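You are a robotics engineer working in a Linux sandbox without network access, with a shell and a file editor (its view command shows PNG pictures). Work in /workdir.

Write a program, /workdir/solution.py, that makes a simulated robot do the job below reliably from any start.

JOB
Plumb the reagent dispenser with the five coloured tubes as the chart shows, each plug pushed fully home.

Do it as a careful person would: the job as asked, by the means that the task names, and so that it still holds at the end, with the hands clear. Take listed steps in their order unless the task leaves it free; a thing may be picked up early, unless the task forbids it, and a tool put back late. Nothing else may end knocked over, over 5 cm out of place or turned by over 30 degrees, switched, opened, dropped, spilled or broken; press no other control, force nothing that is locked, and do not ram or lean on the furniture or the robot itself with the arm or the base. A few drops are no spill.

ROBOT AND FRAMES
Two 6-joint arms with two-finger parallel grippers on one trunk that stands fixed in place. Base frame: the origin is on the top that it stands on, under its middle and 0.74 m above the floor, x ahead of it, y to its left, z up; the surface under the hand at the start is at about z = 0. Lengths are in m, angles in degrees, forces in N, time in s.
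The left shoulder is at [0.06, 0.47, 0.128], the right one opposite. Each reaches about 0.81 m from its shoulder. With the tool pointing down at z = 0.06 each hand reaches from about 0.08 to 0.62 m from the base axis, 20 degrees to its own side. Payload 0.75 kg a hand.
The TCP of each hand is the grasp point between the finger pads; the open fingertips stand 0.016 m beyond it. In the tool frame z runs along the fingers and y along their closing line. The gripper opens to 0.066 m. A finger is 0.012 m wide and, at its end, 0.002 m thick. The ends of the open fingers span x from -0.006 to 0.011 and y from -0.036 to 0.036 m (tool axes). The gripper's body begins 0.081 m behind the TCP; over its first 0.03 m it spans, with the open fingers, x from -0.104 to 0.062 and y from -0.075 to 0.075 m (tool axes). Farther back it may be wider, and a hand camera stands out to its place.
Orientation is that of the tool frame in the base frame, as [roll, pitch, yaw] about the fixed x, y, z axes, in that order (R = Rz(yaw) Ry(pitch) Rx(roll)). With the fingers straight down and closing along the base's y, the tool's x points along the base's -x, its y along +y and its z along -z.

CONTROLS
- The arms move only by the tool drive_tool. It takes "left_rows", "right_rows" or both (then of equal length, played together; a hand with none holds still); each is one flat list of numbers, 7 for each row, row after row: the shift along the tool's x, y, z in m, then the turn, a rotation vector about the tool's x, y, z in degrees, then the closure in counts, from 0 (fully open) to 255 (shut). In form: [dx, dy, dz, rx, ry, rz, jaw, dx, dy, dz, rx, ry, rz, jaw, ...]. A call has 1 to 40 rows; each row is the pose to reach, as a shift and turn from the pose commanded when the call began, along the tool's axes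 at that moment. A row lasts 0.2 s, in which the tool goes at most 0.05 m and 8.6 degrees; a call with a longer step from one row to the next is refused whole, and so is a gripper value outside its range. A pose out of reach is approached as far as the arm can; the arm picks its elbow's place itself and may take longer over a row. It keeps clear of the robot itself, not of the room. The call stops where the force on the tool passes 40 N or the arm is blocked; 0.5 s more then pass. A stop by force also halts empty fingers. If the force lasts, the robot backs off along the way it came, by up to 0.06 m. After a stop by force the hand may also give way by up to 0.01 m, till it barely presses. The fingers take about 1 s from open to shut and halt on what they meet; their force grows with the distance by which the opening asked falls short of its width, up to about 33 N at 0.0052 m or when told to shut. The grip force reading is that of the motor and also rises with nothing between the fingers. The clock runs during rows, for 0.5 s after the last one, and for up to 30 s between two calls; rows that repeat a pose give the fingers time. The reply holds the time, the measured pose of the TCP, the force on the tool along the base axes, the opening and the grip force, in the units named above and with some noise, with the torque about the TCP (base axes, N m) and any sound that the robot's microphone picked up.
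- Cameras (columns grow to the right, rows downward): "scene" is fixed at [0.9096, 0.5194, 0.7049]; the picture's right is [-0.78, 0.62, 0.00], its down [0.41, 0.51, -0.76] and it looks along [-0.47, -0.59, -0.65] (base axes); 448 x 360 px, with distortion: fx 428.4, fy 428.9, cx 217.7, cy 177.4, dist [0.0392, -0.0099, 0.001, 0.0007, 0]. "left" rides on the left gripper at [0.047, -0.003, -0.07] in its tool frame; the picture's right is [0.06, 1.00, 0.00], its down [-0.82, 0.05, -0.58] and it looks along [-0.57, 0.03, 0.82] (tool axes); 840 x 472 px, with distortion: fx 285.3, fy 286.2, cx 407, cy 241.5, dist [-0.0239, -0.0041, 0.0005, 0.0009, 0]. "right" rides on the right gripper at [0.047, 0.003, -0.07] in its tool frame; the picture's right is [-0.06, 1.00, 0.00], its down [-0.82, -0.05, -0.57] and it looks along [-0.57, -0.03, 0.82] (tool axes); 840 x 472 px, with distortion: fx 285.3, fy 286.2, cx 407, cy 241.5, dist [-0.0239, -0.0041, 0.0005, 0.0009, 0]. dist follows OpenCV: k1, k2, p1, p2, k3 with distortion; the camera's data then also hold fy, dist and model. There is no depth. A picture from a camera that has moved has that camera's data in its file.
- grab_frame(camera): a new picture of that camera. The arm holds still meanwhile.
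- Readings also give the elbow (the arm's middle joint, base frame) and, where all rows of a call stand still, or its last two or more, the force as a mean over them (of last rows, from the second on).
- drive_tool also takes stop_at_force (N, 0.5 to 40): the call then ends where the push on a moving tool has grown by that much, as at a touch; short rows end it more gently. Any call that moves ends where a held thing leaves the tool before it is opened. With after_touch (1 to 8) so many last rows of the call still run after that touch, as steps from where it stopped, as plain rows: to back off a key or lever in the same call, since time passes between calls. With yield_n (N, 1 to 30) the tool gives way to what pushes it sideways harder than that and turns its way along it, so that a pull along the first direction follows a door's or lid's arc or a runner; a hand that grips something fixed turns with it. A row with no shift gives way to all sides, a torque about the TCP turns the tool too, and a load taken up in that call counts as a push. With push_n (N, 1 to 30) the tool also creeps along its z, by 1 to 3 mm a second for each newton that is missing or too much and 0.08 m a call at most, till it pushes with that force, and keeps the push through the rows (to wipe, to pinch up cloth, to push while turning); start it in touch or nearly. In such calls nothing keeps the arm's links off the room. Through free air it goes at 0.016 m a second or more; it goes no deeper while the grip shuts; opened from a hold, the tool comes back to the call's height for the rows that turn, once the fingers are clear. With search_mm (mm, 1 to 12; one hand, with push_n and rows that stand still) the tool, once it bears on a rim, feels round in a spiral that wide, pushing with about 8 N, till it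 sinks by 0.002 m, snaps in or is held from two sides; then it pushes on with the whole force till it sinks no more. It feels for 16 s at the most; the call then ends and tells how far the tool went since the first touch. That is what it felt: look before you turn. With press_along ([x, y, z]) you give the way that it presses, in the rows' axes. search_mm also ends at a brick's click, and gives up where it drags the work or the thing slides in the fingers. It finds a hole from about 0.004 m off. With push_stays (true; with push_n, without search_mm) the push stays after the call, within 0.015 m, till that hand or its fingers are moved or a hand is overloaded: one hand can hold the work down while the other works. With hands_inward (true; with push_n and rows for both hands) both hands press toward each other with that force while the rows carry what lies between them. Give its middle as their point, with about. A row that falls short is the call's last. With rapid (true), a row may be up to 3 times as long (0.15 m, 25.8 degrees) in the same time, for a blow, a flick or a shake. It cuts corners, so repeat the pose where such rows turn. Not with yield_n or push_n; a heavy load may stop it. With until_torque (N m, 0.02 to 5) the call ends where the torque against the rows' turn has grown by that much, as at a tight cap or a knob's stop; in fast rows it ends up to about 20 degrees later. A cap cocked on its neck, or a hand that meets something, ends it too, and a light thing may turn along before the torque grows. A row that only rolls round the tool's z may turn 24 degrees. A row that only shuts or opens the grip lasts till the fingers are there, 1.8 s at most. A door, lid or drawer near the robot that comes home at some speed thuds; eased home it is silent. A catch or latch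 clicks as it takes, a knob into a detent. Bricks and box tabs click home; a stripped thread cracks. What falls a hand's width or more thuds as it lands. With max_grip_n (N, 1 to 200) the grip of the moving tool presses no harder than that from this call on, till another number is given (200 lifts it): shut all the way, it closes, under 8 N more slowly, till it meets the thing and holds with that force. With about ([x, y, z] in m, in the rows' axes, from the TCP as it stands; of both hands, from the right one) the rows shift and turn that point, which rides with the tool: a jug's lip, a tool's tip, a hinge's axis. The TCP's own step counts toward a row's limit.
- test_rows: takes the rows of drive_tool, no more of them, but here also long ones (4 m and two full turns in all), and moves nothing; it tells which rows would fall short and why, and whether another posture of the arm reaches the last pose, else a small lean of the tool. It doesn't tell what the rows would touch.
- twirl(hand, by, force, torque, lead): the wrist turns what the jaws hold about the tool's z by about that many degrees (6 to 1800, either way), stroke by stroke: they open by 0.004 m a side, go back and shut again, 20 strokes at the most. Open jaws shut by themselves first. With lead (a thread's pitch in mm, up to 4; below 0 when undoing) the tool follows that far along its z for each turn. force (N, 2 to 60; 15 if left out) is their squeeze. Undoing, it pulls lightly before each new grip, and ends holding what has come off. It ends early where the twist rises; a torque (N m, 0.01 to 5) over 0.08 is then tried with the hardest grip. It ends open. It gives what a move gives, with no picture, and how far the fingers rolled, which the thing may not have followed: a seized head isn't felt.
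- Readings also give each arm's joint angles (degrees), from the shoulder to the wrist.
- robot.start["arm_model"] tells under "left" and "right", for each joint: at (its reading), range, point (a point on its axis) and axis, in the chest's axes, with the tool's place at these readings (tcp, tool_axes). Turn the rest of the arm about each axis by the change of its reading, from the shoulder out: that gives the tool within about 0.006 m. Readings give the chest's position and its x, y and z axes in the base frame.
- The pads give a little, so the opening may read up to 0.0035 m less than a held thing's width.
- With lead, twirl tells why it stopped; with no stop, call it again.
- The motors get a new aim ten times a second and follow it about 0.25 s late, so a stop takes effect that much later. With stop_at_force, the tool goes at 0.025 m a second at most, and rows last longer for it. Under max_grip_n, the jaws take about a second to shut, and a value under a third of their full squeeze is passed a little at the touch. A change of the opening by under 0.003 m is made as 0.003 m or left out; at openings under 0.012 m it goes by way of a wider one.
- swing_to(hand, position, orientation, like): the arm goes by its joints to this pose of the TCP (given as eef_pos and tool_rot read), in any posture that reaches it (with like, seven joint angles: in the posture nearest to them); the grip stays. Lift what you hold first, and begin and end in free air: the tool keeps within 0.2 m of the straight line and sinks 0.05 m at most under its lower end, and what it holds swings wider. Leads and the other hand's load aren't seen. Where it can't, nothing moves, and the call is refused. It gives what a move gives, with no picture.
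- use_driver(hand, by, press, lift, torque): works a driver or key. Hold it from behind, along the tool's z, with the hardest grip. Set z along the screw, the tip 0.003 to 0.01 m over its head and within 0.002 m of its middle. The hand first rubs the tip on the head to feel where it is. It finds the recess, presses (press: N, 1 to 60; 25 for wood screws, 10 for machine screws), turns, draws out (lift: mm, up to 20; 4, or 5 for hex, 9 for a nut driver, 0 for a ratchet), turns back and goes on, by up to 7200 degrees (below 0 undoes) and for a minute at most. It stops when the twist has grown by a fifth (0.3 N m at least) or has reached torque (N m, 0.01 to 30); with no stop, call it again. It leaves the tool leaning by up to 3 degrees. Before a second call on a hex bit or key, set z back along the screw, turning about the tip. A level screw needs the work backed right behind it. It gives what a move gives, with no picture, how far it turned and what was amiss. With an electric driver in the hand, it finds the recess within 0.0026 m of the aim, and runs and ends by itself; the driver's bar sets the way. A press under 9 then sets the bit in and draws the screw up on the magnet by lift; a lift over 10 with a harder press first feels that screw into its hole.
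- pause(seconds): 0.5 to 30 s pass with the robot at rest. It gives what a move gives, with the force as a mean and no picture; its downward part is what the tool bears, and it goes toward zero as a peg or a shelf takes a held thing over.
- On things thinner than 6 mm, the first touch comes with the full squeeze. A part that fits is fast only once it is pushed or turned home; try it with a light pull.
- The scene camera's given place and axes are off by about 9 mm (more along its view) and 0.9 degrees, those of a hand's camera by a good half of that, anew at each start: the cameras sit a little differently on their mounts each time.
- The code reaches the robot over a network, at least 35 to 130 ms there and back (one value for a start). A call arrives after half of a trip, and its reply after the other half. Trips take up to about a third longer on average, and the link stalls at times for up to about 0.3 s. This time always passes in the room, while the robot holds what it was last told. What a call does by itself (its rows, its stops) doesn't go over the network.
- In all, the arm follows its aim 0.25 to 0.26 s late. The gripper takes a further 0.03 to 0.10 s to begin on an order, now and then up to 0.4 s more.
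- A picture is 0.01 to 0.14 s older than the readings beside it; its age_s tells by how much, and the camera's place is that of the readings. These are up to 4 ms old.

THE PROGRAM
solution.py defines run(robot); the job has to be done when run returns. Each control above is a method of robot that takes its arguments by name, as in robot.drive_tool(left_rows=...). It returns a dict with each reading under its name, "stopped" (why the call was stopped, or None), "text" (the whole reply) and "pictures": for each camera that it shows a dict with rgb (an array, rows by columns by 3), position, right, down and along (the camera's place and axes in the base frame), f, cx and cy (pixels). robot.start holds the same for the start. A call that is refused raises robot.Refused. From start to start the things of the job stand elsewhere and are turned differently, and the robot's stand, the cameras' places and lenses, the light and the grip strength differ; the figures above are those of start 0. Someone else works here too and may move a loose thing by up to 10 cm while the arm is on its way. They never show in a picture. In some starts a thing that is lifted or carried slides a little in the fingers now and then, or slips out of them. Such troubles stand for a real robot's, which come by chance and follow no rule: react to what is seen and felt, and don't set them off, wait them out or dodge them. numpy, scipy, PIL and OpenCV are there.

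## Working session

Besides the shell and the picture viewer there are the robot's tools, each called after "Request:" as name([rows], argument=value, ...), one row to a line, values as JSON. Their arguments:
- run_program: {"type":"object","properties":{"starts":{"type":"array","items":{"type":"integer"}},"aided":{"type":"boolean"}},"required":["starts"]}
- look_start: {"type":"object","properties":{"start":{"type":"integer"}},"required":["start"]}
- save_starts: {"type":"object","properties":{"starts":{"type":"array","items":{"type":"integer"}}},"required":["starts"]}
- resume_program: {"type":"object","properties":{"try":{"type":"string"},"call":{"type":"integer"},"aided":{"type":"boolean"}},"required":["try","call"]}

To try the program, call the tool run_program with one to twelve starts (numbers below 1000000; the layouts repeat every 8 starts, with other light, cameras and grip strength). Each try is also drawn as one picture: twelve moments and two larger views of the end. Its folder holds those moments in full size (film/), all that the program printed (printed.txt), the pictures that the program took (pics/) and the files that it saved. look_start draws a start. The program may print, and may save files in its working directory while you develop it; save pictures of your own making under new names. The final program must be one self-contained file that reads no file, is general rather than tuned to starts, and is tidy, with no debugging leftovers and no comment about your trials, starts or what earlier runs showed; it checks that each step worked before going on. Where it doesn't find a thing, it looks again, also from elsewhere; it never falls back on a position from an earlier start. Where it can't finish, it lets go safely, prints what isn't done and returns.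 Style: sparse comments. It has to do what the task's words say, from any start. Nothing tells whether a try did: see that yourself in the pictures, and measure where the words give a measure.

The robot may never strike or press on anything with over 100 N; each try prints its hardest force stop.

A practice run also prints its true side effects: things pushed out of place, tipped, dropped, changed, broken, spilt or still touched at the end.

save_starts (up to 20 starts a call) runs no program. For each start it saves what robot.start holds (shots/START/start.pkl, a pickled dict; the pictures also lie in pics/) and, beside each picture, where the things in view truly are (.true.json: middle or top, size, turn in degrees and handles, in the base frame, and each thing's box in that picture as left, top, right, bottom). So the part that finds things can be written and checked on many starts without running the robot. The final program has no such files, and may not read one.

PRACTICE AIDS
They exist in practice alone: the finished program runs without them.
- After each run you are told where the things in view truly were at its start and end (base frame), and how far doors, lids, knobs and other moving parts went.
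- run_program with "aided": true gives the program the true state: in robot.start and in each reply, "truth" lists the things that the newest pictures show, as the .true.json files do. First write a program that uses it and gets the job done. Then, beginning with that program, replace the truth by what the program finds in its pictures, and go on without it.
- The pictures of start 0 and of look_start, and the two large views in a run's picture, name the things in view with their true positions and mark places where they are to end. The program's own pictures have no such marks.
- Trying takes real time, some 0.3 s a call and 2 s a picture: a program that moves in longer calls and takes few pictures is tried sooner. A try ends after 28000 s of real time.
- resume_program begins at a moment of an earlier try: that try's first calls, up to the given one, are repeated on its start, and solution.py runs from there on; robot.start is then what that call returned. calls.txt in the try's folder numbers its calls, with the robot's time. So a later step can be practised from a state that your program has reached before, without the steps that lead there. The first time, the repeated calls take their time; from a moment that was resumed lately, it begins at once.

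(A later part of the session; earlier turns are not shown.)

```bash
cd /workdir; cat src/p6_room.py src/p7_survey.py src/p8_plan.py
```

```text
# ---------------------------------------------------------------- keeping clear

TABLE = Box((-2, 2), (-2, 2), (-1, 0))
HULL = Box((-0.045, 0.045), (-0.36, 0.284), (0, 0.16))
BEHIND = [Box((-0.06, 0), (-0.25, 0.36), (0, 0.305), CHART_FACE.shifted([-0.07, 0, 0]))]


class Room:
    """What the arms have to keep clear of, in the dispenser's frame."""

    def __init__(self, arms):
        self.arms, self.chart, self.plugged, self.hanging = arms, BEHIND, {}, []
        self.random = np.random.default_rng(0)

    def other(self, arm):
        return self.arms[arm is self.arms[0]]

    @property
    def base(self):
        """The robot's base frame."""
        arm = max(self.arms, key=lambda a: len(a.sightings))
        return arm.chain.shoulder @ arm.nominal.shoulder.inverse()

    def fixtures(self):
        return self.solids(())

    def solids(self, plugged=None):
        stems = [part for port in (self.plugged if plugged is None else plugged) for part in stem(port)]
        return [Group(HULL, DISPENSER + stems), TABLE, MAST.placed(self.base)] + self.chart + self.hanging

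    def screens(self):
        return DISPENSER + [part for port in self.plugged for part in stem(port)] + self.chart

    def arches(self):
        """The fitted tubes; they give way, so they are kept clear of only where that can be done."""
        return [arch(a, b) for a, b in itertools.combinations(self.plugged, 2) if self.plugged[a] == self.plugged[b]]

    def on_bench(self, place):
        return BENCH.distance(place) < 0 and distance_to(DISPENSER[1:6], place) > 0.003 and distance_to(CAPS + self.chart, place) > 0.006

    def spheres(self, arm, q, gap=None, tips=True):
        gap = arm.gap if gap is None else gap
        centres, radii = arm.chain.spheres(q, gap)
        if not tips:
            return centres, radii
        ends = [[0.0025, s * (gap / 2 + 0.003), 0.011] for s in (-1, 1)]
        if arm.held:
            ends += list(arm.held.frame.out([0.016 * UP, 0 * UP]))
        tool = arm.chain.tool(q)
        ends = tool.p[..., None, :] + np.array(ends) @ np.swapaxes(tool.R, -1, -2)
        return np.concatenate([centres, ends], -2), np.r_[radii, [0.007] * ends.shape[-2]]

    def free(self, arm, q, solids=None, **hand):
        """The least distance from the arm in these postures to the solids."""
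        centres, radii = self.spheres(arm, q, **hand)
        return (distance_to(self.solids() if solids is None else solids, centres) - radii).min(-1)

    def apart(self, arm, q, theirs=None, **hand):
        """The least distance between the arm in these postures and the other one, less a margin."""
        other = self.other(arm)
        (a, ra), (b, rb) = self.spheres(arm, q, **hand), self.spheres(other, other.q if theirs is None else theirs)
        squares = np.sum(a * a, -1)[..., None] + np.sum(b * b, -1)[..., None, :] - 2 * a @ np.swapaxes(b, -1, -2)
        return (np.sqrt(np.maximum(squares, 0)) - ra[:, None] - rb).min((-1, -2)) - 0.01

    def clearance(self, arm, q, **hand):
        return np.minimum(self.free(arm, q, **hand), self.apart(arm, q, **hand))

    def route(self, goals, margin=0.02, leeway=None, effort=400):
        """A clear path (rows x arms x joints) to the goals (arm: posture), or None; `leeway` must stay positive on it too."""
        arms = list(goals)
        ends = np.array([[arm.q for arm in arms], list(goals.values())])
        solids = self.solids()

        def distances(path):
            between = self.apart(arms[0], path[:, 0], path[:, 1] if len(arms) > 1 else None)
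            return np.stack([self.free(arm, path[:, k], solids) for k, arm in enumerate(arms)] + [between], 1)

        def lifted(end, height):
            return np.array([arm.chain.solve(arm.chain.tool(q).shifted(height * UP)) for arm, q in zip(arms, ends[end])])

        def shortfall(corners):
            if np.isnan(corners).any():
                return np.inf
            path = dense(corners, 3.0)
            places = [arm.chain.tool(path[:, k]).p for k, arm in enumerate(arms)]
            gone = np.stack([norm(p[:, None] - p[[0, -1]]) for p in places], -1)
            gone = np.concatenate([gone, gone.max(-1, keepdims=True)], -1)
            spare = [distances(path) - np.minimum(margin, (at_ends - 0.003 + 0.2 * gone).min(1))]
            spare += [0.002 * (arm.chain.slack(path[:, k]) - min(arm.chain.slack(ends[:, k]).min(), 0) + 1) for k, arm in enumerate(arms)]
            spare += [leeway(dict(zip(arms, np.swapaxes(path, 0, 1))))] if leeway else []
            return sum(np.maximum(-part, 0).sum() for part in spare)

        def brushing(corners):
            path = dense(corners, 3.0)
            return sum(np.maximum(-self.free(arm, path[:, k], self.arches()), 0).sum() for k, arm in enumerate(arms))

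        at_ends, tried, clear = distances(ends), [], []
        for a, b in sorted(itertools.product((0, 0.04, 0.08, 0.14), repeat=2), key=sum):
            corners = np.array([ends[0], *np.linspace(lifted(0, a), lifted(1, b), 7)[int(a == 0):7 - (b == 0)], ends[1]])
            tried.append((shortfall(corners), corners))
            if tried[-1][0] == 0:
                clear.append((brushing(corners), a + b, corners))
                if clear[-1][0] == 0:
                    break
        if clear:
            return min(clear, key=lambda way: way[0] + 0.1 * way[1])[2]
        lack, corners = min(tried, key=lambda way: way[0])
        for _ in range(effort):
            bump = np.exp(-((np.arange(len(corners)) - self.random.uniform(1, len(corners) - 2)) / self.random.uniform(0.6, 3)) ** 2)
            bump[[0, -1]] = 0
            push = self.random.normal(size=ends[0].shape) * [1, 1, 1, 2, 2, 2] * self.random.uniform(1, 12)
            trial = corners + bump[:, None, None] * push * (self.random.random(push.shape) < 0.4)
            if (less := shortfall(trial)) < lack:
                lack, corners = less, trial
            if lack == 0:
                return corners
        return None

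    def go(self, goals, pace=0.035, **options):
        path = self.route(goals, **options)
        if path is None:
            raise Trouble("no clear way for the arm")
        follow(list(goals), path, pace)

    def viewpoints(self, arm, target, distances, steepness=(55, 90), headings=(0, 360), count=1500, near=None):
        """Clear postures whose camera sees the target ahead of the fingers, the nearest to `near` or the present one first."""
        draw = self.random.uniform
        sight = (rz(draw(*headings, count)) @ ry(draw(*steepness, count)))[..., 0]
        x = unit(np.cross(np.cross(sight, level(draw(0, 360, count))), sight))
        R = np.stack([x, np.cross(sight, x), sight], -1) @ ry(12)
        eyes = target - sight * draw(*distances, count)[:, None]
        q = arm.chain.solve(Pose(eyes - apply(R, arm.mount.p), R))
        keep = arm.chain.slack(q) > 5
        keep[keep] = [not hidden_by(DISPENSER, eye, target[None] + 0.004 * UP)[0] for eye in eyes[keep]]
        q = q[keep]
        q = q[(self.clearance(arm, q) > 0.03) & (self.free(arm, q, self.arches()) > 0)] if len(q) else q
        return q[np.argsort(norm((q - (arm.q if near is None else near)) * [2, 2, 2, 1, 1, 0.7]))]


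# ---------------------------------------------------------------- getting to know the bench

class Survey:
    """Finds the dispenser, the chart and the tubes, and calibrates the arms on the way."""

    def __init__(self, link, room):
        self.link, self.room, self.views, self.plugs = link, room, [], {}

    def park(self, arm):
        outward = 1 if arm.side == "left" else -1
        q = arm.nominal.solve(Pose((0.36, 0.44 * outward, 0.26), ry(170)))
        if np.abs(q - arm.q).max() > 5:
            self.room.go({arm: q})

    def view(self, arm, postures):
        """A picture from the first of the postures that the arm can get to, or None."""
        for q in postures[:4]:
            path = self.room.route({arm: q})
            if path is not None:
                follow([arm], path)
                arm.grip(FULL_GAP)
                return arm.look()
        return None

    @staticmethod
    def new_postures(arm, postures, eyes=None):
        """The postures, first those that are far from these eyes, or else from the arm's earlier sightings."""
        if eyes is None:
            novelty = cdist(postures, [q for q, _, _ in arm.sightings]).min(1) / 60
        else:
            novelty = cdist((arm.chain.tool(postures) @ arm.mount).p, eyes + [9 * UP]).min(1) / 0.15
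        return postures[np.argsort(-np.minimum(novelty, 1), kind="stable")]

    def first_sight(self, arm):
        """Looks for the dispenser, first where the arm believes it to be."""
        side = 0.08 if arm.side == "left" else -0.12
        elsewhere = [self.room.base.out((x, y + side, 0.06)) for y in (0, -side) for x in (0.25, 0.4, 0.12)]
        for target in [np.array([0, side, 0.06]), np.array([0.02, 0, 0.06])] + elsewhere:
            postures = self.room.viewpoints(arm, target, (0.27, 0.34), (60, 90), count=3000)
            view = self.view(arm, postures[np.abs(arm.chain.tool(postures).R[:, 1, 1]) > 0.85])
            if view is None:
                continue
            base = arm.chain.shoulder @ arm.nominal.shoulder.inverse()
            frame, score = find_dispenser(view.at(base.inverse() @ view.pose))
            if score > 12:
                arm.stand_in(frame)
                view.pose = arm.tool @ arm.mount
                if arm.sight(view):
                    return
                arm.stand_in(base.inverse())
        raise Trouble("the dispenser was not found")

    def calibrate(self, arm):
        self.first_sight(arm)
        side = 1 if arm.side == "left" else -1
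        for x, y in itertools.islice(itertools.cycle(((0, 0), (0.03, 0.15), (0.08, 0.04), (0.08, 0.14))), 10):
            target = np.array([x, side * y - 0.03, 0.12 if side * y < -0.06 and x < 0.05 else 0.065])
            view = self.view(arm, self.new_postures(arm, self.room.viewpoints(arm, target, (0.24, 0.32), (60, 90))))
            if view is not None and arm.sight(view):
                self.views.append(view)
            if len(arm.sightings) >= 5:
                return
        raise Trouble("the dispenser could not be seen well enough")

    def study_chart(self, arm, scene):
        """Finds the chart and returns what it says."""
        views = list(self.views)
        frame, score = find_chart(views + [scene], Pose((-0.25, 0.05, 0)), 0.25)
        for attempt in range(8):
            target = frame.out(on_chart([self.room.random.uniform(-0.1, 0.1) if attempt else -0.03], [0.17]))[0]
            if score < 12 and attempt % 2:
                target = np.array([-0.25, self.room.random.uniform(-0.15, 0.2), 0.15])
            if attempt in (3, 6):
                self.park(arm)
                arm = self.room.other(arm)
            far = 0.12 - target[0]
            postures = self.room.viewpoints(arm, target, (far, far + 0.15), (10, 60), (130, 230), 6000)
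            view = self.view(arm, self.new_postures(arm, postures, [view.pose.p for view in views[len(self.views):]]))
            if view is None:
                continue
            views.append(view)
            frame, score = find_chart(views, Pose((-0.25, 0.05, 0)), 0.25)
            wanted = read_chart(views, frame)
            if wanted:
                self.room.chart = [part.placed(frame) for part in CHART]
                return wanted
        raise Trouble("the chart could not be read")

    def begin(self):
        """Returns the two ports of each colour."""
        left, right = self.room.arms
        frame, _ = find_dispenser(View(self.link.robot.start["pictures"]["scene"]))
        for arm in self.room.arms:
            arm.stand_in(frame)
        for arm in self.room.arms:
            self.park(arm)
        scene = self.link.picture("scene")
        frame, _ = find_dispenser(scene)
        for arm in self.room.arms:
            arm.stand_in(frame)
        self.calibrate(left)
        self.park(left)
        right.stand_in(self.room.base.inverse())
        self.calibrate(right)
        wanted = self.study_chart(right, scene.at(self.room.base @ scene.pose))
        for arm in self.room.arms:
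            self.park(arm)
        self.plugs = {colour: self.plugs_in(self.views, colour) for colour in COLOURS}
        self.views = []
        return wanted

    def plugs_in(self, views, colour):
        return find_plugs(views, colour, self.room.on_bench, self.room.screens())[:2]

    def look_at(self, target, earlier):
        """A picture of the target by the nearer arm, from elsewhere than the earlier views; None if there's no way."""
        for arm in sorted(self.room.arms, key=lambda a: norm(a.chain.shoulder.p - target)):
            self.park(self.room.other(arm))
            postures = self.room.viewpoints(arm, target, (0.22, 0.32), (50, 90), count=2500)
            view = self.view(arm, self.new_postures(arm, postures, [view.pose.p for view in earlier]))
            if view is not None:
                return view
        return None

    def search(self, colour, guess):
        """Looks over the bench, first around the guess; yields the loose plugs of the colour as the pictures come."""
        spots = [np.array([x, y, 0.01]) for x in (0.14, -0.06) for y in (-0.33, -0.11, 0.11, 0.33)]
        views = []
        for target in [guess, guess] + sorted(spots, key=lambda spot: norm(spot - guess)):
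            view = self.look_at(target, views)
            if view is not None:
                views = views[-2:] + [view]
                if len(views) > 1:
                    yield self.plugs_in(views, colour)


# ---------------------------------------------------------------- choosing poses

PAD = np.array([0.0025, 0, 0.0125])
LEAN = 53.0
HOVER = 0.0145
HEADINGS = np.arange(0, 360, 5.0)


def grasp_pose(lean=LEAN, flip=0.0, yaw=0.0):
    """The tool in a plug's frame, leaning by so many degrees from the plug's axis toward its x."""
    R = rx(yaw) @ ry(-lean) @ rz(flip)
    return Pose(-0.0015 * UP - R @ PAD, R)


class Planner:
    def __init__(self, room):
        self.room, self.arms = room, room.arms

    def ease(self, arm, tools, gap, solids=None):
        """How much room the arm has with the tool in these poses, in metres; nearness to a joint's limit counts as less."""
        q = arm.chain.solve(tools)
        ease = 0.002 * arm.chain.slack(q).clip(-10, 10)
        able = ease > 0
        if able.any():
            ease[able] = np.minimum(ease[able], self.room.free(arm, q[able], solids, gap=gap, tips=False))
        return ease

    def seat_ease(self, arm, port, grasp, solids):
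        """For each of HEADINGS, the room that the arm has while it pushes a plug into the port."""
        seats = seat_frame(port, HEADINGS) @ grasp
        return np.min([self.ease(arm, seats.shifted(h * UP), 0.02, solids) for h in (-0.001, 0.04)], 0)

    def best_seat(self, arm, port, grasp, partner, near=None):
        """The plug's frame in the port that suits the arm best, and the room it then has; `partner` is the tube's other port."""
        seats = seat_frame(port, HEADINGS)
        ease = self.seat_ease(arm, port, grasp, self.room.solids(set(self.room.plugged) - {port} | {partner}))
        q = arm.chain.solve(seats @ grasp)
        cost = 6 * np.exp(-ease / 0.005) + np.exp(-arm.chain.slack(q) / 15) + 0.5 * level(HEADINGS) @ unit(mouth(partner) - mouth(port))
        best = np.argmin(cost + np.nan_to_num(norm(q - (q if near is None else near))) / 200)
        return seats[best], ease[best]

    def suits(self, arm, grasp, port, partner):
        """Whether a plug that is held like this can be pushed into the port."""
        pad = grasp.out(PAD)
        return (38 < angle(grasp.R[:, 2], UP) < 68 and grasp.R[1, 1] > 0.9 and abs(pad[0]) < 0.006 and -0.01 < pad[2] < 0.005
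                and self.best_seat(arm, port, grasp, partner)[1] > 0)

    def schedule(self, wanted):
        """Orders the tubes and shares out their ports so that the hands have most room: a list of (colour, {arm: port})."""
        bare = {(arm, port): self.seat_ease(arm, port, grasp_pose(), self.room.solids(())) for arm in self.arms for port in PORTS}
        beside = {(arm, port, other): self.seat_ease(arm, port, grasp_pose(), stem(other))
                  for arm, port in bare for other in PORTS if 0 < abs(PORTS[other][0] - PORTS[port][0]) < 0.12}

        def cost(arm, port, taken):
            ease = np.min([bare[arm, port]] + [beside.get((arm, port, other), bare[arm, port]) for other in taken], 0).max()
            return np.exp(-ease / 0.004)

        plans = {frozenset(): (0.0, [])}
        for count in range(len(COLOURS)):
            for done, (sum_so_far, steps) in [item for item in plans.items() if len(item[0]) == count]:
                taken = [port for colour in done for port in wanted[colour]]
                for colour, (a, b), flip in itertools.product(COLOURS, (self.arms, self.arms[::-1]), (1, -1)):
                    first, second = wanted[colour][::flip]
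                    crossed = (a.side == "left") == (PORTS[first][0] < PORTS[second][0])
                    total = sum_so_far + cost(a, first, taken) + cost(b, second, taken + [first]) + 0.1 * crossed + first.startswith("bottle")
                    if colour not in done and total < plans.get(done | {colour}, (np.inf,))[0]:
                        plans[done | {colour}] = (total, steps + [(colour, {a: first, b: second})])
        return plans[frozenset(COLOURS)][1]

    def grasps(self, arm, plug, others=(), near=None):
        """The arm's ways to take the plug, the best first: cost, the plug's frame, and the tool in it."""
        if plug.lying:
            g = grid(lean=(LEAN, 47, 60, 70, 80, 90, 105, 120), flip=(0, 180), yaw=(0, -12, 12, -24, 24), roll=(0,))
        else:
            g = grid(lean=(LEAN, 47, 60, 70, 90, 115), flip=(0, 180), yaw=(0,), roll=np.arange(0, 360, 10))
        frames = plug_frame(plug.frame.p, plug.axis) @ Pose(np.zeros((len(g["roll"]), 3)), rz(g["roll"]))
        grasps = grasp_pose(g["lean"], g["flip"], g["yaw"])
        tools = frames @ grasps
        ease = np.minimum(self.ease(arm, tools, 0.03), self.ease(arm, tools.back(0.05), 0.03))
        able = np.nonzero(ease > 0.001)[0]
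        q = arm.chain.solve(tools[able])
        ease[able] = np.minimum(ease[able], self.room.apart(arm, q, gap=0.03))
        cost = np.abs(g["lean"] - LEAN) / 10 + g["flip"] / 60 + np.abs(g["yaw"]) / 12 + 4 * np.exp(-ease / 0.005) + 30 * plug.clutter
        cost[able] += 2 * np.exp(-self.room.free(arm, q, others, gap=0.028).clip(0) / 0.003) + norm(q - (q if near is None else near)) / 100
        cost[able] -= 20 * self.room.free(arm, q, self.room.arches()).clip(None, 0)
        return [(cost[k], frames[k], grasps[k]) for k in np.argsort(cost) if ease[k] > 0.001]

    def catch_costs(self, arm, place, near):
        """The tool's poses for taking a plug that hangs straight down at the place, and what speaks against each."""
        tools = plug_frame(place + 0 * level(HEADINGS), 0 * level(HEADINGS) - UP, level(HEADINGS)) @ grasp_pose()
        q = np.nan_to_num(arm.chain.solve(tools))
        cost = 6 * np.exp(-self.ease(arm, tools, 0.03).clip(-0.002) / 0.007) + norm(q - near).clip(0, 200) / 100
        cost -= 20 * self.room.free(arm, q, self.room.arches()).clip(None, 0)
        return tools, ndimage.uniform_filter1d(cost, 5, mode="wrap")

    def hanging_holds(self, holder, rotations, offsets, middle, near):
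        """Poses for the holder's tool with the places where the free plug then hangs, the best first.

        With the tool in one of the `rotations`, the free plug hangs at that one's offset from it. The other hand
        has to take it, in a posture like `near`; the tube is then to go to `middle`.
        """
        catcher = self.room.other(holder)
        g = grid(x=(0.11, 0.14, 0.17), y=np.arange(-0.24, 0.25, 0.03), z=(0.07, 0.1, 0.13))
        places = np.c_[g["x"], g["y"], g["z"]]
        catching = np.array([self.catch_costs(catcher, place, near)[1].min() for place in places])
        catching += np.abs(g["y"] - middle[1]) / 0.15 + g["z"] / 0.2 + 0.3 * self.room.random.random(len(places))
        holds = []
        for k in np.argsort(catching)[:60]:
            tools = Pose(places[k] - offsets, rotations)
            q = holder.chain.solve(tools)
            cost = 6 * np.exp(-holder.chain.slack(q).clip(-20) / 8) + np.nan_to_num(norm(q - holder.q)) / 200
            best = np.argmin(cost)
            if holder.chain.slack(q[best]) > 0:
                holds.append((cost[best] + catching[k], tools[best], places[k]))
        return [hold[1:] for hold in sorted(holds, key=lambda hold: hold[0])]

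    def waiting_postures(self, arm, port, partner, busy, tether):
        """Where the arm may wait near its port, while the other one in the `busy` postures plugs in the tube's other end."""
        seat, _ = self.best_seat(arm, port, arm.grasp, partner, arm.q)
        g = grid(x=np.arange(-0.12, 0.19, 0.03), y=np.arange(-0.15, 0.16, 0.03), z=(0.03, 0.06, 0.1, 0.14), yaw=(0, -30, 30))
        shifts = np.c_[g["x"], g["y"], g["z"]]
        tools = Pose(seat.p + shifts, rz(g["yaw"]) @ seat.R) @ arm.grasp
        q = arm.chain.solve(tools)
        able = (self.ease(arm, tools, 0.015) > 0.015) & (norm(arm.tail(q) - seat_frame(partner, 0).out(TAIL)) < tether - 0.03)
        q, cost = q[able], (norm(shifts) / 0.05 + np.abs(g["yaw"]) / 60)[able]
        apart = np.min([self.room.apart(arm, q, theirs) for theirs in busy], 0)
        cost += 4 * np.exp(-apart / 0.01) - 20 * self.room.free(arm, q, self.room.arches()).clip(None, 0)
        return [q[k] for k in np.argsort(cost) if apart[k] > 0.005]

    def resting_postures(self, arm):
        """Postures in which the held plug is just over the open table, the nearest first."""
        g = grid(x=(0.09, 0.12, 0.15), y=np.arange(-0.3, 0.31, 0.04), z=(0.015, 0.05), yaw=np.arange(0, 360, 20), dip=(0, 45))
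        tools = plug_frame(np.c_[g["x"], g["y"], g["z"]], (rz(g["yaw"]) @ ry(g["dip"]))[..., 0]) @ arm.grasp
        able = self.ease(arm, tools, 0.03) > 0.004
        q = arm.chain.solve(tools[able])
        cost = norm(q - arm.q) / 100 + g["z"][able] / 0.04
        return q[np.argsort(cost)][self.room.apart(arm, q[np.argsort(cost)]) > 0.01]
```

```bash
cd /workdir; cat src/p9_job.py
```

```text
# ---------------------------------------------------------------- the job

PROBES = 0.001 * np.array([(-0.5, 0), (-2, 0), (1.2, 0), (-0.5, 0), (-3.3, 0), (2.6, 0), (-1, 1.5), (-1, -1.5), (0.5, 0)])
FORCES = (8, 11, 14, 17, 20, 23, 26)
HOME = 0.002
PLUG_GAP = (0.0115, 0.0175)


class Tube:
    """What is known of one tube; `ports` tells which arm takes which port, in their order."""

    def __init__(self, colour, ports, plugs):
        self.colour, self.ports, self.plugs, self.missed = colour, ports, plugs, []
        a, b = (mouth(port) for port in ports.values())
        self.middle = (a + b) / 2
        self.place = plugs[0].frame.p if plugs else self.middle * [0, 1, 0] + [0.14, 0, 0]
        self.length = 0.23 + 0.77 * abs(a[1] - b[1])
        self.tether = self.length - 0.1

    def partner(self, port):
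        return next(other for other in self.ports.values() if other != port)

    def arm_for(self, port):
        return next(arm for arm, own in self.ports.items() if own == port)


class Job:
    def __init__(self, robot):
        self.link = Link(robot)
        self.arms = [Arm(self.link, side) for side in SIDES]
        self.room = Room(self.arms)
        self.survey, self.planner = Survey(self.link, self.room), Planner(self.room)
        self.tubes, self.unsure = [], {}

    # ---- taking hold and letting go

    def grab(self, arm, plug):
        expected = arm.tool.inverse() @ plug.frame
        arm.grip(0)
        if not PLUG_GAP[0] < arm.gap < PLUG_GAP[1]:
            raise Trouble("the fingers did not close on the plug")
        arm.held = Plug(plug.colour, plug_frame(expected.p * [1, 0, 1], expected.R[:, 2] * [1, 0, 1], expected.R[:, 0]))

    def close_in(self, arm, plug, frame, grasp):
        """From a stand-off, homes in on the plug by eye and takes it."""
        for back in (0.05, 0.02):
            arm.settle((frame @ grasp).back(back), 0.002, 1)
            plug = follow_plug(plug, arm.look())
            if plug is None:
                raise Trouble("the plug is no longer where it was")
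            frame = plug_frame(plug.frame.p, plug.axis * [1, 1, not plug.lying], frame.R[:, 0])
        arm.settle(frame @ grasp, tries=2)
        self.grab(arm, plug)

    @staticmethod
    def inspect(arm):
        """Measures how the plug sits in the fingers; returns the picture."""
        view, plug = arm.look(), arm.held
        if arm.gap < PLUG_GAP[0]:
            raise Trouble("the plug slipped out of the fingers")
        own = view.at(arm.mount)
        along = plug.frame.p + np.array([0, -2, 2, -4, 4, -6, 6, -9, 9])[:, None] * 0.001 * plug.axis
        start = Pose(along[np.argmax(plug_scores(own, plug.colour, along, plug.axis[None], ()))], plug.frame.R)
        arm.held = Plug(plug.colour, refine_any_roll([own], plug.colour, start, 0.002, (5, 5, 20)).frame)
        return view

    def ways_to_pick(self, tube, plugs, port):
        ways = []
        for arm, plug in itertools.product(self.arms, plugs):
            others = [Post((0, 0), BODY_RADIUS, (-0.012, 0.02), p.frame) for p in plugs if p is not plug]
            missed = sum(norm(plug.frame.p - place) < 0.01 for place in tube.missed)
            for cost, frame, grasp in self.planner.grasps(arm, plug, others)[:8]:
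                if port is None or self.planner.suits(arm, grasp, port, tube.partner(port)):
                    ways.append((cost + missed * (2 + 2 * self.room.random.random()), arm, plug, frame, grasp))
        return sorted(ways, key=lambda way: way[0])

    def pick(self, tube, port=None):
        """Takes a loose plug of the tube; given a port, only in a way that lets the hand plug it in there."""
        known, tube.plugs, ways = tube.plugs, [], []
        for plugs in itertools.chain([known], self.survey.search(tube.colour, tube.place)):
            ways = self.ways_to_pick(tube, plugs, port)
            if ways or (port and plugs):
                break
        for _, arm, plug, frame, grasp in ways[:3]:
            self.survey.park(self.room.other(arm))
            path = self.room.route({arm: arm.chain.solve((frame @ grasp).back(0.05))})
            if path is not None:
                tube.place = plug.frame.p
                tube.missed.append(plug.frame.p)
                arm.grip(0.029)
                follow([arm], path)
                self.close_in(arm, plug, frame, grasp)
                tube.missed.pop()
                arm.slide(arm.tool.back(0.02).shifted(0.02 * UP))
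                self.inspect(arm)
                return
        raise Trouble("no loose plug within reach")

    def reins(self, tube, arm):
        """A test for paths of the arm that keeps the tube slack, where its other end is fixed or held."""
        other = self.room.other(arm)
        ends = [seat_frame(port, 0).out(TAIL) for port in self.seated(tube)] + ([other.tail(other.q)] if other.held else [])
        if not ends:
            return None
        most = max(tube.tether - 0.015, norm(arm.tail(arm.q) - ends[0]) + 0.004)
        return lambda paths: most - norm(arm.tail(paths[arm]) - ends[0])

    def lay_down(self, tube, arm):
        reins = self.reins(tube, arm)
        postures = self.planner.resting_postures(arm)
        for q in postures[reins({arm: postures}) > 0.01][:5] if reins else postures[:5]:
            path = self.room.route({arm: q}, leeway=reins, effort=150)
            if path is not None:
                follow([arm], path, 0.025)
                break
        tube.place = arm.tool.p * [1, 1, 0]
        self.let_go(arm)

    @staticmethod
    def let_go(arm):
        arm.grip(0.027)
        arm.slide(arm.tool.back(0.035), 0.012)

    # ---- getting the second plug into the other hand

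    def hoist(self, holder, goal):
        """Rises to the goal's height as steeply as it can, so that the tube is not dragged over the others."""
        shoulder = holder.chain.shoulder.p
        for part in (0, 0.25, 0.5, 0.75):
            place = goal.p + (1 - part) * (holder.tool.p - goal.p) * [1, 1, 0]
            q = holder.chain.solve(Pose(place, rz(heading(place - shoulder) - heading(goal.p - shoulder)) @ goal.R))
            path = self.room.route({holder: q}, 0.03, effort=0) if holder.chain.slack(q) > 0 and norm(place - goal.p) > 0.05 else None
            if path is not None:
                follow([holder], path, 0.025)
                return

    def present(self, tube, holder, rotations, offsets, near):
        """Holds the tube so that its free plug hangs where the other hand can get at it; returns that place."""
        for tool, place in self.planner.hanging_holds(holder, rotations, offsets, tube.middle, near)[:6]:
            q = holder.chain.solve(tool)
            if self.room.route({holder: q}, 0.03) is not None:
                if tool.p[2] > holder.tool.p[2] + 0.08:
                    self.hoist(holder, tool)
                self.room.go({holder: q}, 0.025, margin=0.03)
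                return place
        raise Trouble("no room to let the tube hang")

    def dangle(self, tube, holder, near):
        g = grid(yaw=np.arange(-120, 121, 15), pitch=(-15, 0, 15, 30, 50), roll=np.arange(0, 360, 30))
        rotations = rz(g["yaw"]) @ ry(90 + g["pitch"]) @ rz(g["roll"])
        rotations = rotations[(rotations @ holder.held.axis)[:, 2] > -0.05]
        axes = rotations @ holder.held.axis
        bend = np.radians(angle(axes, UP))[:, None] / 2
        hang = (0.15 * (1 - np.cos(bend)) - tube.length) * UP - 0.11 * np.sin(bend) * level(heading(axes))
        return self.present(tube, holder, rotations, rotations @ holder.held.frame.p + hang, near)

    def spot_hanging(self, tube, catcher, place, near):
        """The plug that hangs near this place."""
        top = self.room.other(catcher).tool.p[2]
        tools, cost = self.planner.catch_costs(catcher, place, near)
        best = tools[np.argmin(cost)]
        facing, views = heading(best.R[:, 2]), []
        self.room.hanging = [Post(place[:2], 0.05, (0, top))]
        for wide in (40, 45, 60, 90, 180):
            postures = self.room.viewpoints(catcher, place, (0.2, 0.27), (20, 55), (facing - wide, facing + wide), 4000, catcher.chain.solve(best))
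            eyes = [view.pose.p for view in views] + [9 * UP]
            view = self.survey.view(catcher, postures[cdist((catcher.chain.tool(postures) @ catcher.mount).p, eyes).min(1) > 0.07])
            if view is not None:
                views = views[-2:] + [view]
                for plug in self.survey.plugs_in(views, tube.colour) if views[1:] else []:
                    if norm((plug.frame.p - place)[:2]) < 0.2 and plug.frame.p[2] < top - 0.08:
                        self.room.hanging = []
                        return plug
        raise Trouble("the free plug was not found")

    def catch(self, tube, holder):
        catcher = self.room.other(holder)
        port = tube.ports[catcher]
        near = catcher.chain.solve(self.planner.best_seat(catcher, port, grasp_pose(), tube.partner(port))[0] @ grasp_pose())
        self.survey.park(catcher)
        place = tube.place = self.dangle(tube, holder, near)
        for good in (3.5, 6, np.inf):
            plug = self.spot_hanging(tube, catcher, place, near)
            ways = self.planner.grasps(catcher, plug, near=near)
            if ways and ways[0][0] < good and not plug.lying:
                break
            turns = rz(np.arange(-45, 46, 15))
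            offset = plug.frame.p - holder.tool.p - 0.03 * UP * (plug.frame.p[2] < 0.03)
            self.survey.park(catcher)
            place = self.present(tube, holder, turns @ holder.tool.R, turns @ offset, near)
        else:
            raise Trouble("the free plug is out of reach")
        _, frame, grasp = ways[0]
        self.room.hanging = [Post(plug.frame.p[:2], 0.01, (0, plug.frame.p[2] + 0.1))]
        catcher.grip(0.036)
        self.room.go({catcher: catcher.chain.solve((frame @ grasp).back(0.05))})
        self.room.hanging = []
        self.close_in(catcher, plug, frame, grasp)
        for arm in self.arms:
            self.inspect(arm)
        tube.tether = norm(holder.tail(holder.q) - catcher.tail(catcher.q))

    # ---- plugging in

    def carry(self, tube):
        """Takes the first arm's plug over its port, while the other hand follows with its own as near as it may."""
        (first, port), (second, later) = tube.ports.items()
        seat, _ = self.planner.best_seat(first, port, first.grasp, later, first.q)
        hover = (seat @ first.grasp).shifted(HOVER * UP)
        busy = first.chain.solve(Pose([hover.p + 0.02 * UP, hover.p - HOVER * UP, hover.back(0.06).p], [hover.R] * 3))

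        def reins(paths):
            return tube.tether + 0.004 - norm(first.tail(paths[first]) - second.tail(paths[second]))

        for q in self.planner.waiting_postures(second, later, port, busy, tube.tether)[:5]:
            path = self.room.route({first: busy[0], second: q}, leeway=reins)
            if path is not None:
                follow([first, second], path, 0.025)
                return seat
        raise Trouble("no clear way to the ports")

    def follow_on(self, tube, arm, port):
        """Takes the second plug of a tube over its port."""
        seat, _ = self.planner.best_seat(arm, port, arm.grasp, tube.partner(port), arm.q)
        self.room.go({arm: arm.chain.solve((seat @ arm.grasp).shifted((HOVER + 0.02) * UP))}, 0.025, leeway=self.reins(tube, arm))
        return seat

    def locate(self, arm, port):
        """What has to be put before the arm's poses to make them true near this port."""
        view = self.inspect(arm)
        body = Post((0, 0), BODY_RADIUS + 0.001, (-0.02, BODY_HALF + 0.001))
        nose = Post((0, 0), NOSE.radius + 0.001, (0, NOSE.z[1] + 0.001))
        fit = sight_port(view, port, self.room.plugged, [part.placed(arm.tool @ arm.held.frame) for part in (body, nose)])
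        return fit.frame @ view.pose.inverse()

    def align(self, arm, port, seat):
        """Brings the plug's nose over the bore by eye; returns the seat as the arm's own readings have it."""
        goal = seat
        for _ in range(4):
            arm.settle((goal @ arm.grasp).shifted(HOVER * UP), 0.001, 2)
            goal = self.locate(arm, port).inverse() @ seat
            miss = arm.tool.step_to((goal @ arm.grasp).shifted(HOVER * UP))
            if norm(miss[:3]) < 0.0035 and norm(miss[3:]) < np.radians(4):
                return goal
        raise Trouble(f"the plug could not be lined up with {port}")

    @staticmethod
    def height(arm, goal):
        return (arm.tool @ arm.held.frame).p[2] - goal.p[2]

    def find_bore(self, arm, port, seat):
        """Feels for the bore with light pushes till the nose is in it; returns the seat as the arm's own readings have it."""
        goal = seat
        for attempt, (ahead, aside) in enumerate(PROBES):
            if attempt % 3 == 0:
                goal = self.align(arm, port, seat)
            home = (goal @ arm.grasp).shifted(goal.R @ [-ahead, aside, 0])
            arm.settle(home.shifted(0.013 * UP), 0.0007, 2)
            arm.press(home.shifted(0.01 * UP), 1)
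            arm.press(home.shifted(0.0085 * UP), 4)
            if 0.0082 < self.height(arm, goal) < 0.0102:
                arm.press(home.shifted(0.0075 * UP), 7)
            if self.height(arm, goal) < 0.0082:
                return goal
        raise Trouble(f"the bore of {port} was not found")

    def insert(self, tube, arm, port, seat):
        self.link.heard, tube.place = "", mouth(port) * [0, 1, 0] + [0.06, 0, 0]
        try:
            goal = self.find_bore(arm, port, seat)
        except Trouble:
            arm.slide(arm.tool.shifted(0.02 * UP))
            raise
        self.room.plugged[port], self.unsure[port] = tube.colour, arm
        self.push_home(arm, port, goal)

    def push_home(self, arm, port, goal):
        """Pushes harder and harder till the plug snaps home, lets go and checks by eye."""
        home = goal @ arm.grasp
        home = home.shifted((arm.tool.p - home.p) * [1, 1, 0])
        try:
            for force in FORCES:
                if "snap" not in self.link.heard:
                    arm.press(home.shifted(max(self.height(arm, goal) - 0.003, -0.001) * UP), force)
            arm.press(arm.tool, 0)
        finally:
            self.let_go(arm)
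        height, _ = self.examine(arm, port)
        if not ("snap" in self.link.heard if height is None else height < HOME):
            raise Trouble(f"the plug in {port} is not home")
        del self.unsure[port]

    def examine(self, arm, port):
        """How far the plug in the port is from home (None if unseen), and the correction for the arm's poses."""
        view = arm.look()
        true = view.at(sight_port(view, port, self.room.plugged, []).frame)
        return standing_height(true, port, self.room.plugged[port]), true.pose @ view.pose.inverse()

    def retake(self, tube, arm, port):
        """Grips the plug that is in the port; returns its seat as the arm's own readings have it."""
        seat, _ = self.planner.best_seat(arm, port, grasp_pose(), tube.partner(port), arm.q)
        if not self.room.other(arm).held:
            self.survey.park(self.room.other(arm))
        arm.grip(0.027)
        self.room.go({arm: arm.chain.solve((seat @ grasp_pose()).back(0.04))})
        height, correction = self.examine(arm, port)
        goal = correction.inverse() @ seat
        plug = Plug(tube.colour, goal.shifted(max(height or 0, 0) * UP))
        arm.settle((plug.frame @ grasp_pose()).back(0.015), 0.002, 1)
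        arm.settle(plug.frame @ grasp_pose(), tries=2)
        try:
            self.grab(arm, plug)
        except Trouble:
            if height is None and arm.gap < PLUG_GAP[0]:
                self.forget(port)
            self.let_go(arm)
            raise
        self.link.heard = ""
        return goal

    def forget(self, port):
        del self.room.plugged[port]
        self.unsure.pop(port, None)

    def unplug(self, tube, arm, port):
        goal = self.retake(tube, arm, port)
        self.unsure[port], start = arm, arm.tool
        for force in FORCES:
            arm.press(start.shifted((self.height(arm, goal) + 0.003) * UP), -force)
            if self.height(arm, goal) > 0.008:
                break
        else:
            self.let_go(arm)
            raise Trouble(f"the plug in {port} does not come out")
        self.forget(port)
        arm.slide(start.shifted(0.035 * UP), 0.01)
        self.inspect(arm)

    # ---- the course of the work

    def seated(self, tube):
        return [port for port in tube.ports.values() if port in self.room.plugged]

    def holders(self):
        return [arm for arm in self.arms if arm.held]

    def done(self, tube):
        return all(port in self.room.plugged and port not in self.unsure for port in tube.ports.values())

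    def advance(self, tube, stuck):
        """Does the next step for the tube from whatever state it is in; when `stuck` there, goes a step back instead."""
        seated, holders = self.seated(tube), self.holders()
        unsure = [port for port in seated if port in self.unsure]
        if unsure:
            arm, port = self.unsure[unsure[0]], unsure[0]
            if stuck:
                self.unplug(tube, arm, port)
            else:
                self.push_home(arm, port, self.retake(tube, arm, port))
        elif seated and holders:
            arm, port = holders[0], tube.partner(seated[0])
            self.survey.park(self.room.other(arm))
            if stuck:
                self.lay_down(tube, arm)
            else:
                self.insert(tube, arm, port, self.follow_on(tube, arm, port))
        elif seated:
            if stuck:
                self.unplug(tube, tube.arm_for(seated[0]), seated[0])
            else:
                self.pick(tube, tube.partner(seated[0]))
        elif len(holders) == 2:
            unfit = [arm for arm, port in tube.ports.items() if not self.planner.suits(arm, arm.grasp, port, tube.partner(port))]
            if unfit or stuck:
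                self.lay_down(tube, max(unfit or holders, key=lambda arm: arm.tool.p[2]))
            else:
                self.insert(tube, *next(iter(tube.ports.items())), self.carry(tube))
        elif holders:
            if stuck:
                self.lay_down(tube, holders[0])
            else:
                self.catch(tube, holders[0])
        else:
            self.pick(tube)

    def recover(self):
        """Notes which hands have lost their plugs, and opens them."""
        self.room.hanging = []
        for arm in self.arms:
            if arm.jaw == 255 and not (arm.held and arm.gap > PLUG_GAP[0]):
                with contextlib.suppress(Trouble):
                    arm.grip(0.029)

    def plumb(self, tube):
        failures = collections.Counter()
        for _ in range(24):
            if self.done(tube):
                break
            state = len(self.seated(tube)), len(self.holders()), len(self.unsure)
            stuck = failures[state] >= 2
            try:
                self.advance(tube, stuck)
                failures[state] = 0
            except Trouble as trouble:
                print(f"{tube.colour} tube: {trouble}")
                failures[state] = 0 if stuck else failures[state] + 1
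                self.recover()
        self.clear_hands(tube)

    def clear_hands(self, tube):
        for arm in self.holders():
            try:
                self.lay_down(tube, arm)
            except Trouble:
                with contextlib.suppress(Trouble):
                    arm.grip(0.029)
        for arm in self.arms + self.arms:
            with contextlib.suppress(Trouble):
                self.survey.park(arm)

    def check_ports(self):
        """Looks whether every plug is still in its port, and marks as unsure those that aren't seen there."""
        unseen, views = dict(self.room.plugged), []
        tries = collections.Counter()
        while pending := [port for port in unseen if tries[port] < 3]:
            tries[pending[0]] += 1
            view = self.survey.look_at(mouth(pending[0]), views[-2:])
            if view is not None:
                views = views[-1:] + [view]
                for port in pending:
                    seat = seat_frame(port, 0).p
                    if norm(seat - view.pose.p) < 0.35 and plug_scores(view, unseen[port], seat + NEARBY, -UP[None]).max() > 0.4:
                        del unseen[port]
        for tube, port in itertools.product(self.tubes, unseen):
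            if port in tube.ports.values():
                self.unsure[port] = tube.arm_for(port)

    def prepare(self):
        for last in (False, False, True):
            try:
                wanted = self.survey.begin()
                break
            except Trouble:
                if last:
                    raise
        self.tubes = [Tube(colour, ports, self.survey.plugs[colour]) for colour, ports in self.planner.schedule(wanted)]

    def work(self):
        self.prepare()
        for _ in range(3):
            for tube in self.tubes:
                if not self.done(tube):
                    self.plumb(tube)
            self.check_ports()
            if all(self.done(tube) for tube in self.tubes):
                return


NEARBY = 0.002 * np.array([(0, 0, 0), (1, 0, 0), (-1, 0, 0), (0, 1, 0), (0, -1, 0), (0, 0, 1)])


def run(robot):
    job = Job(robot)
    try:
        job.work()
    except Trouble as trouble:
        print(f"Stopped: {trouble}")
    for tube in job.tubes[:1]:
        job.clear_hands(tube)
    missing = [colour for colour in COLOURS if not any(tube.colour == colour and job.done(tube) for tube in job.tubes)]
    print(f"Not plumbed: {', '.join(missing)}" if missing else "All five tubes are plumbed.")
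```

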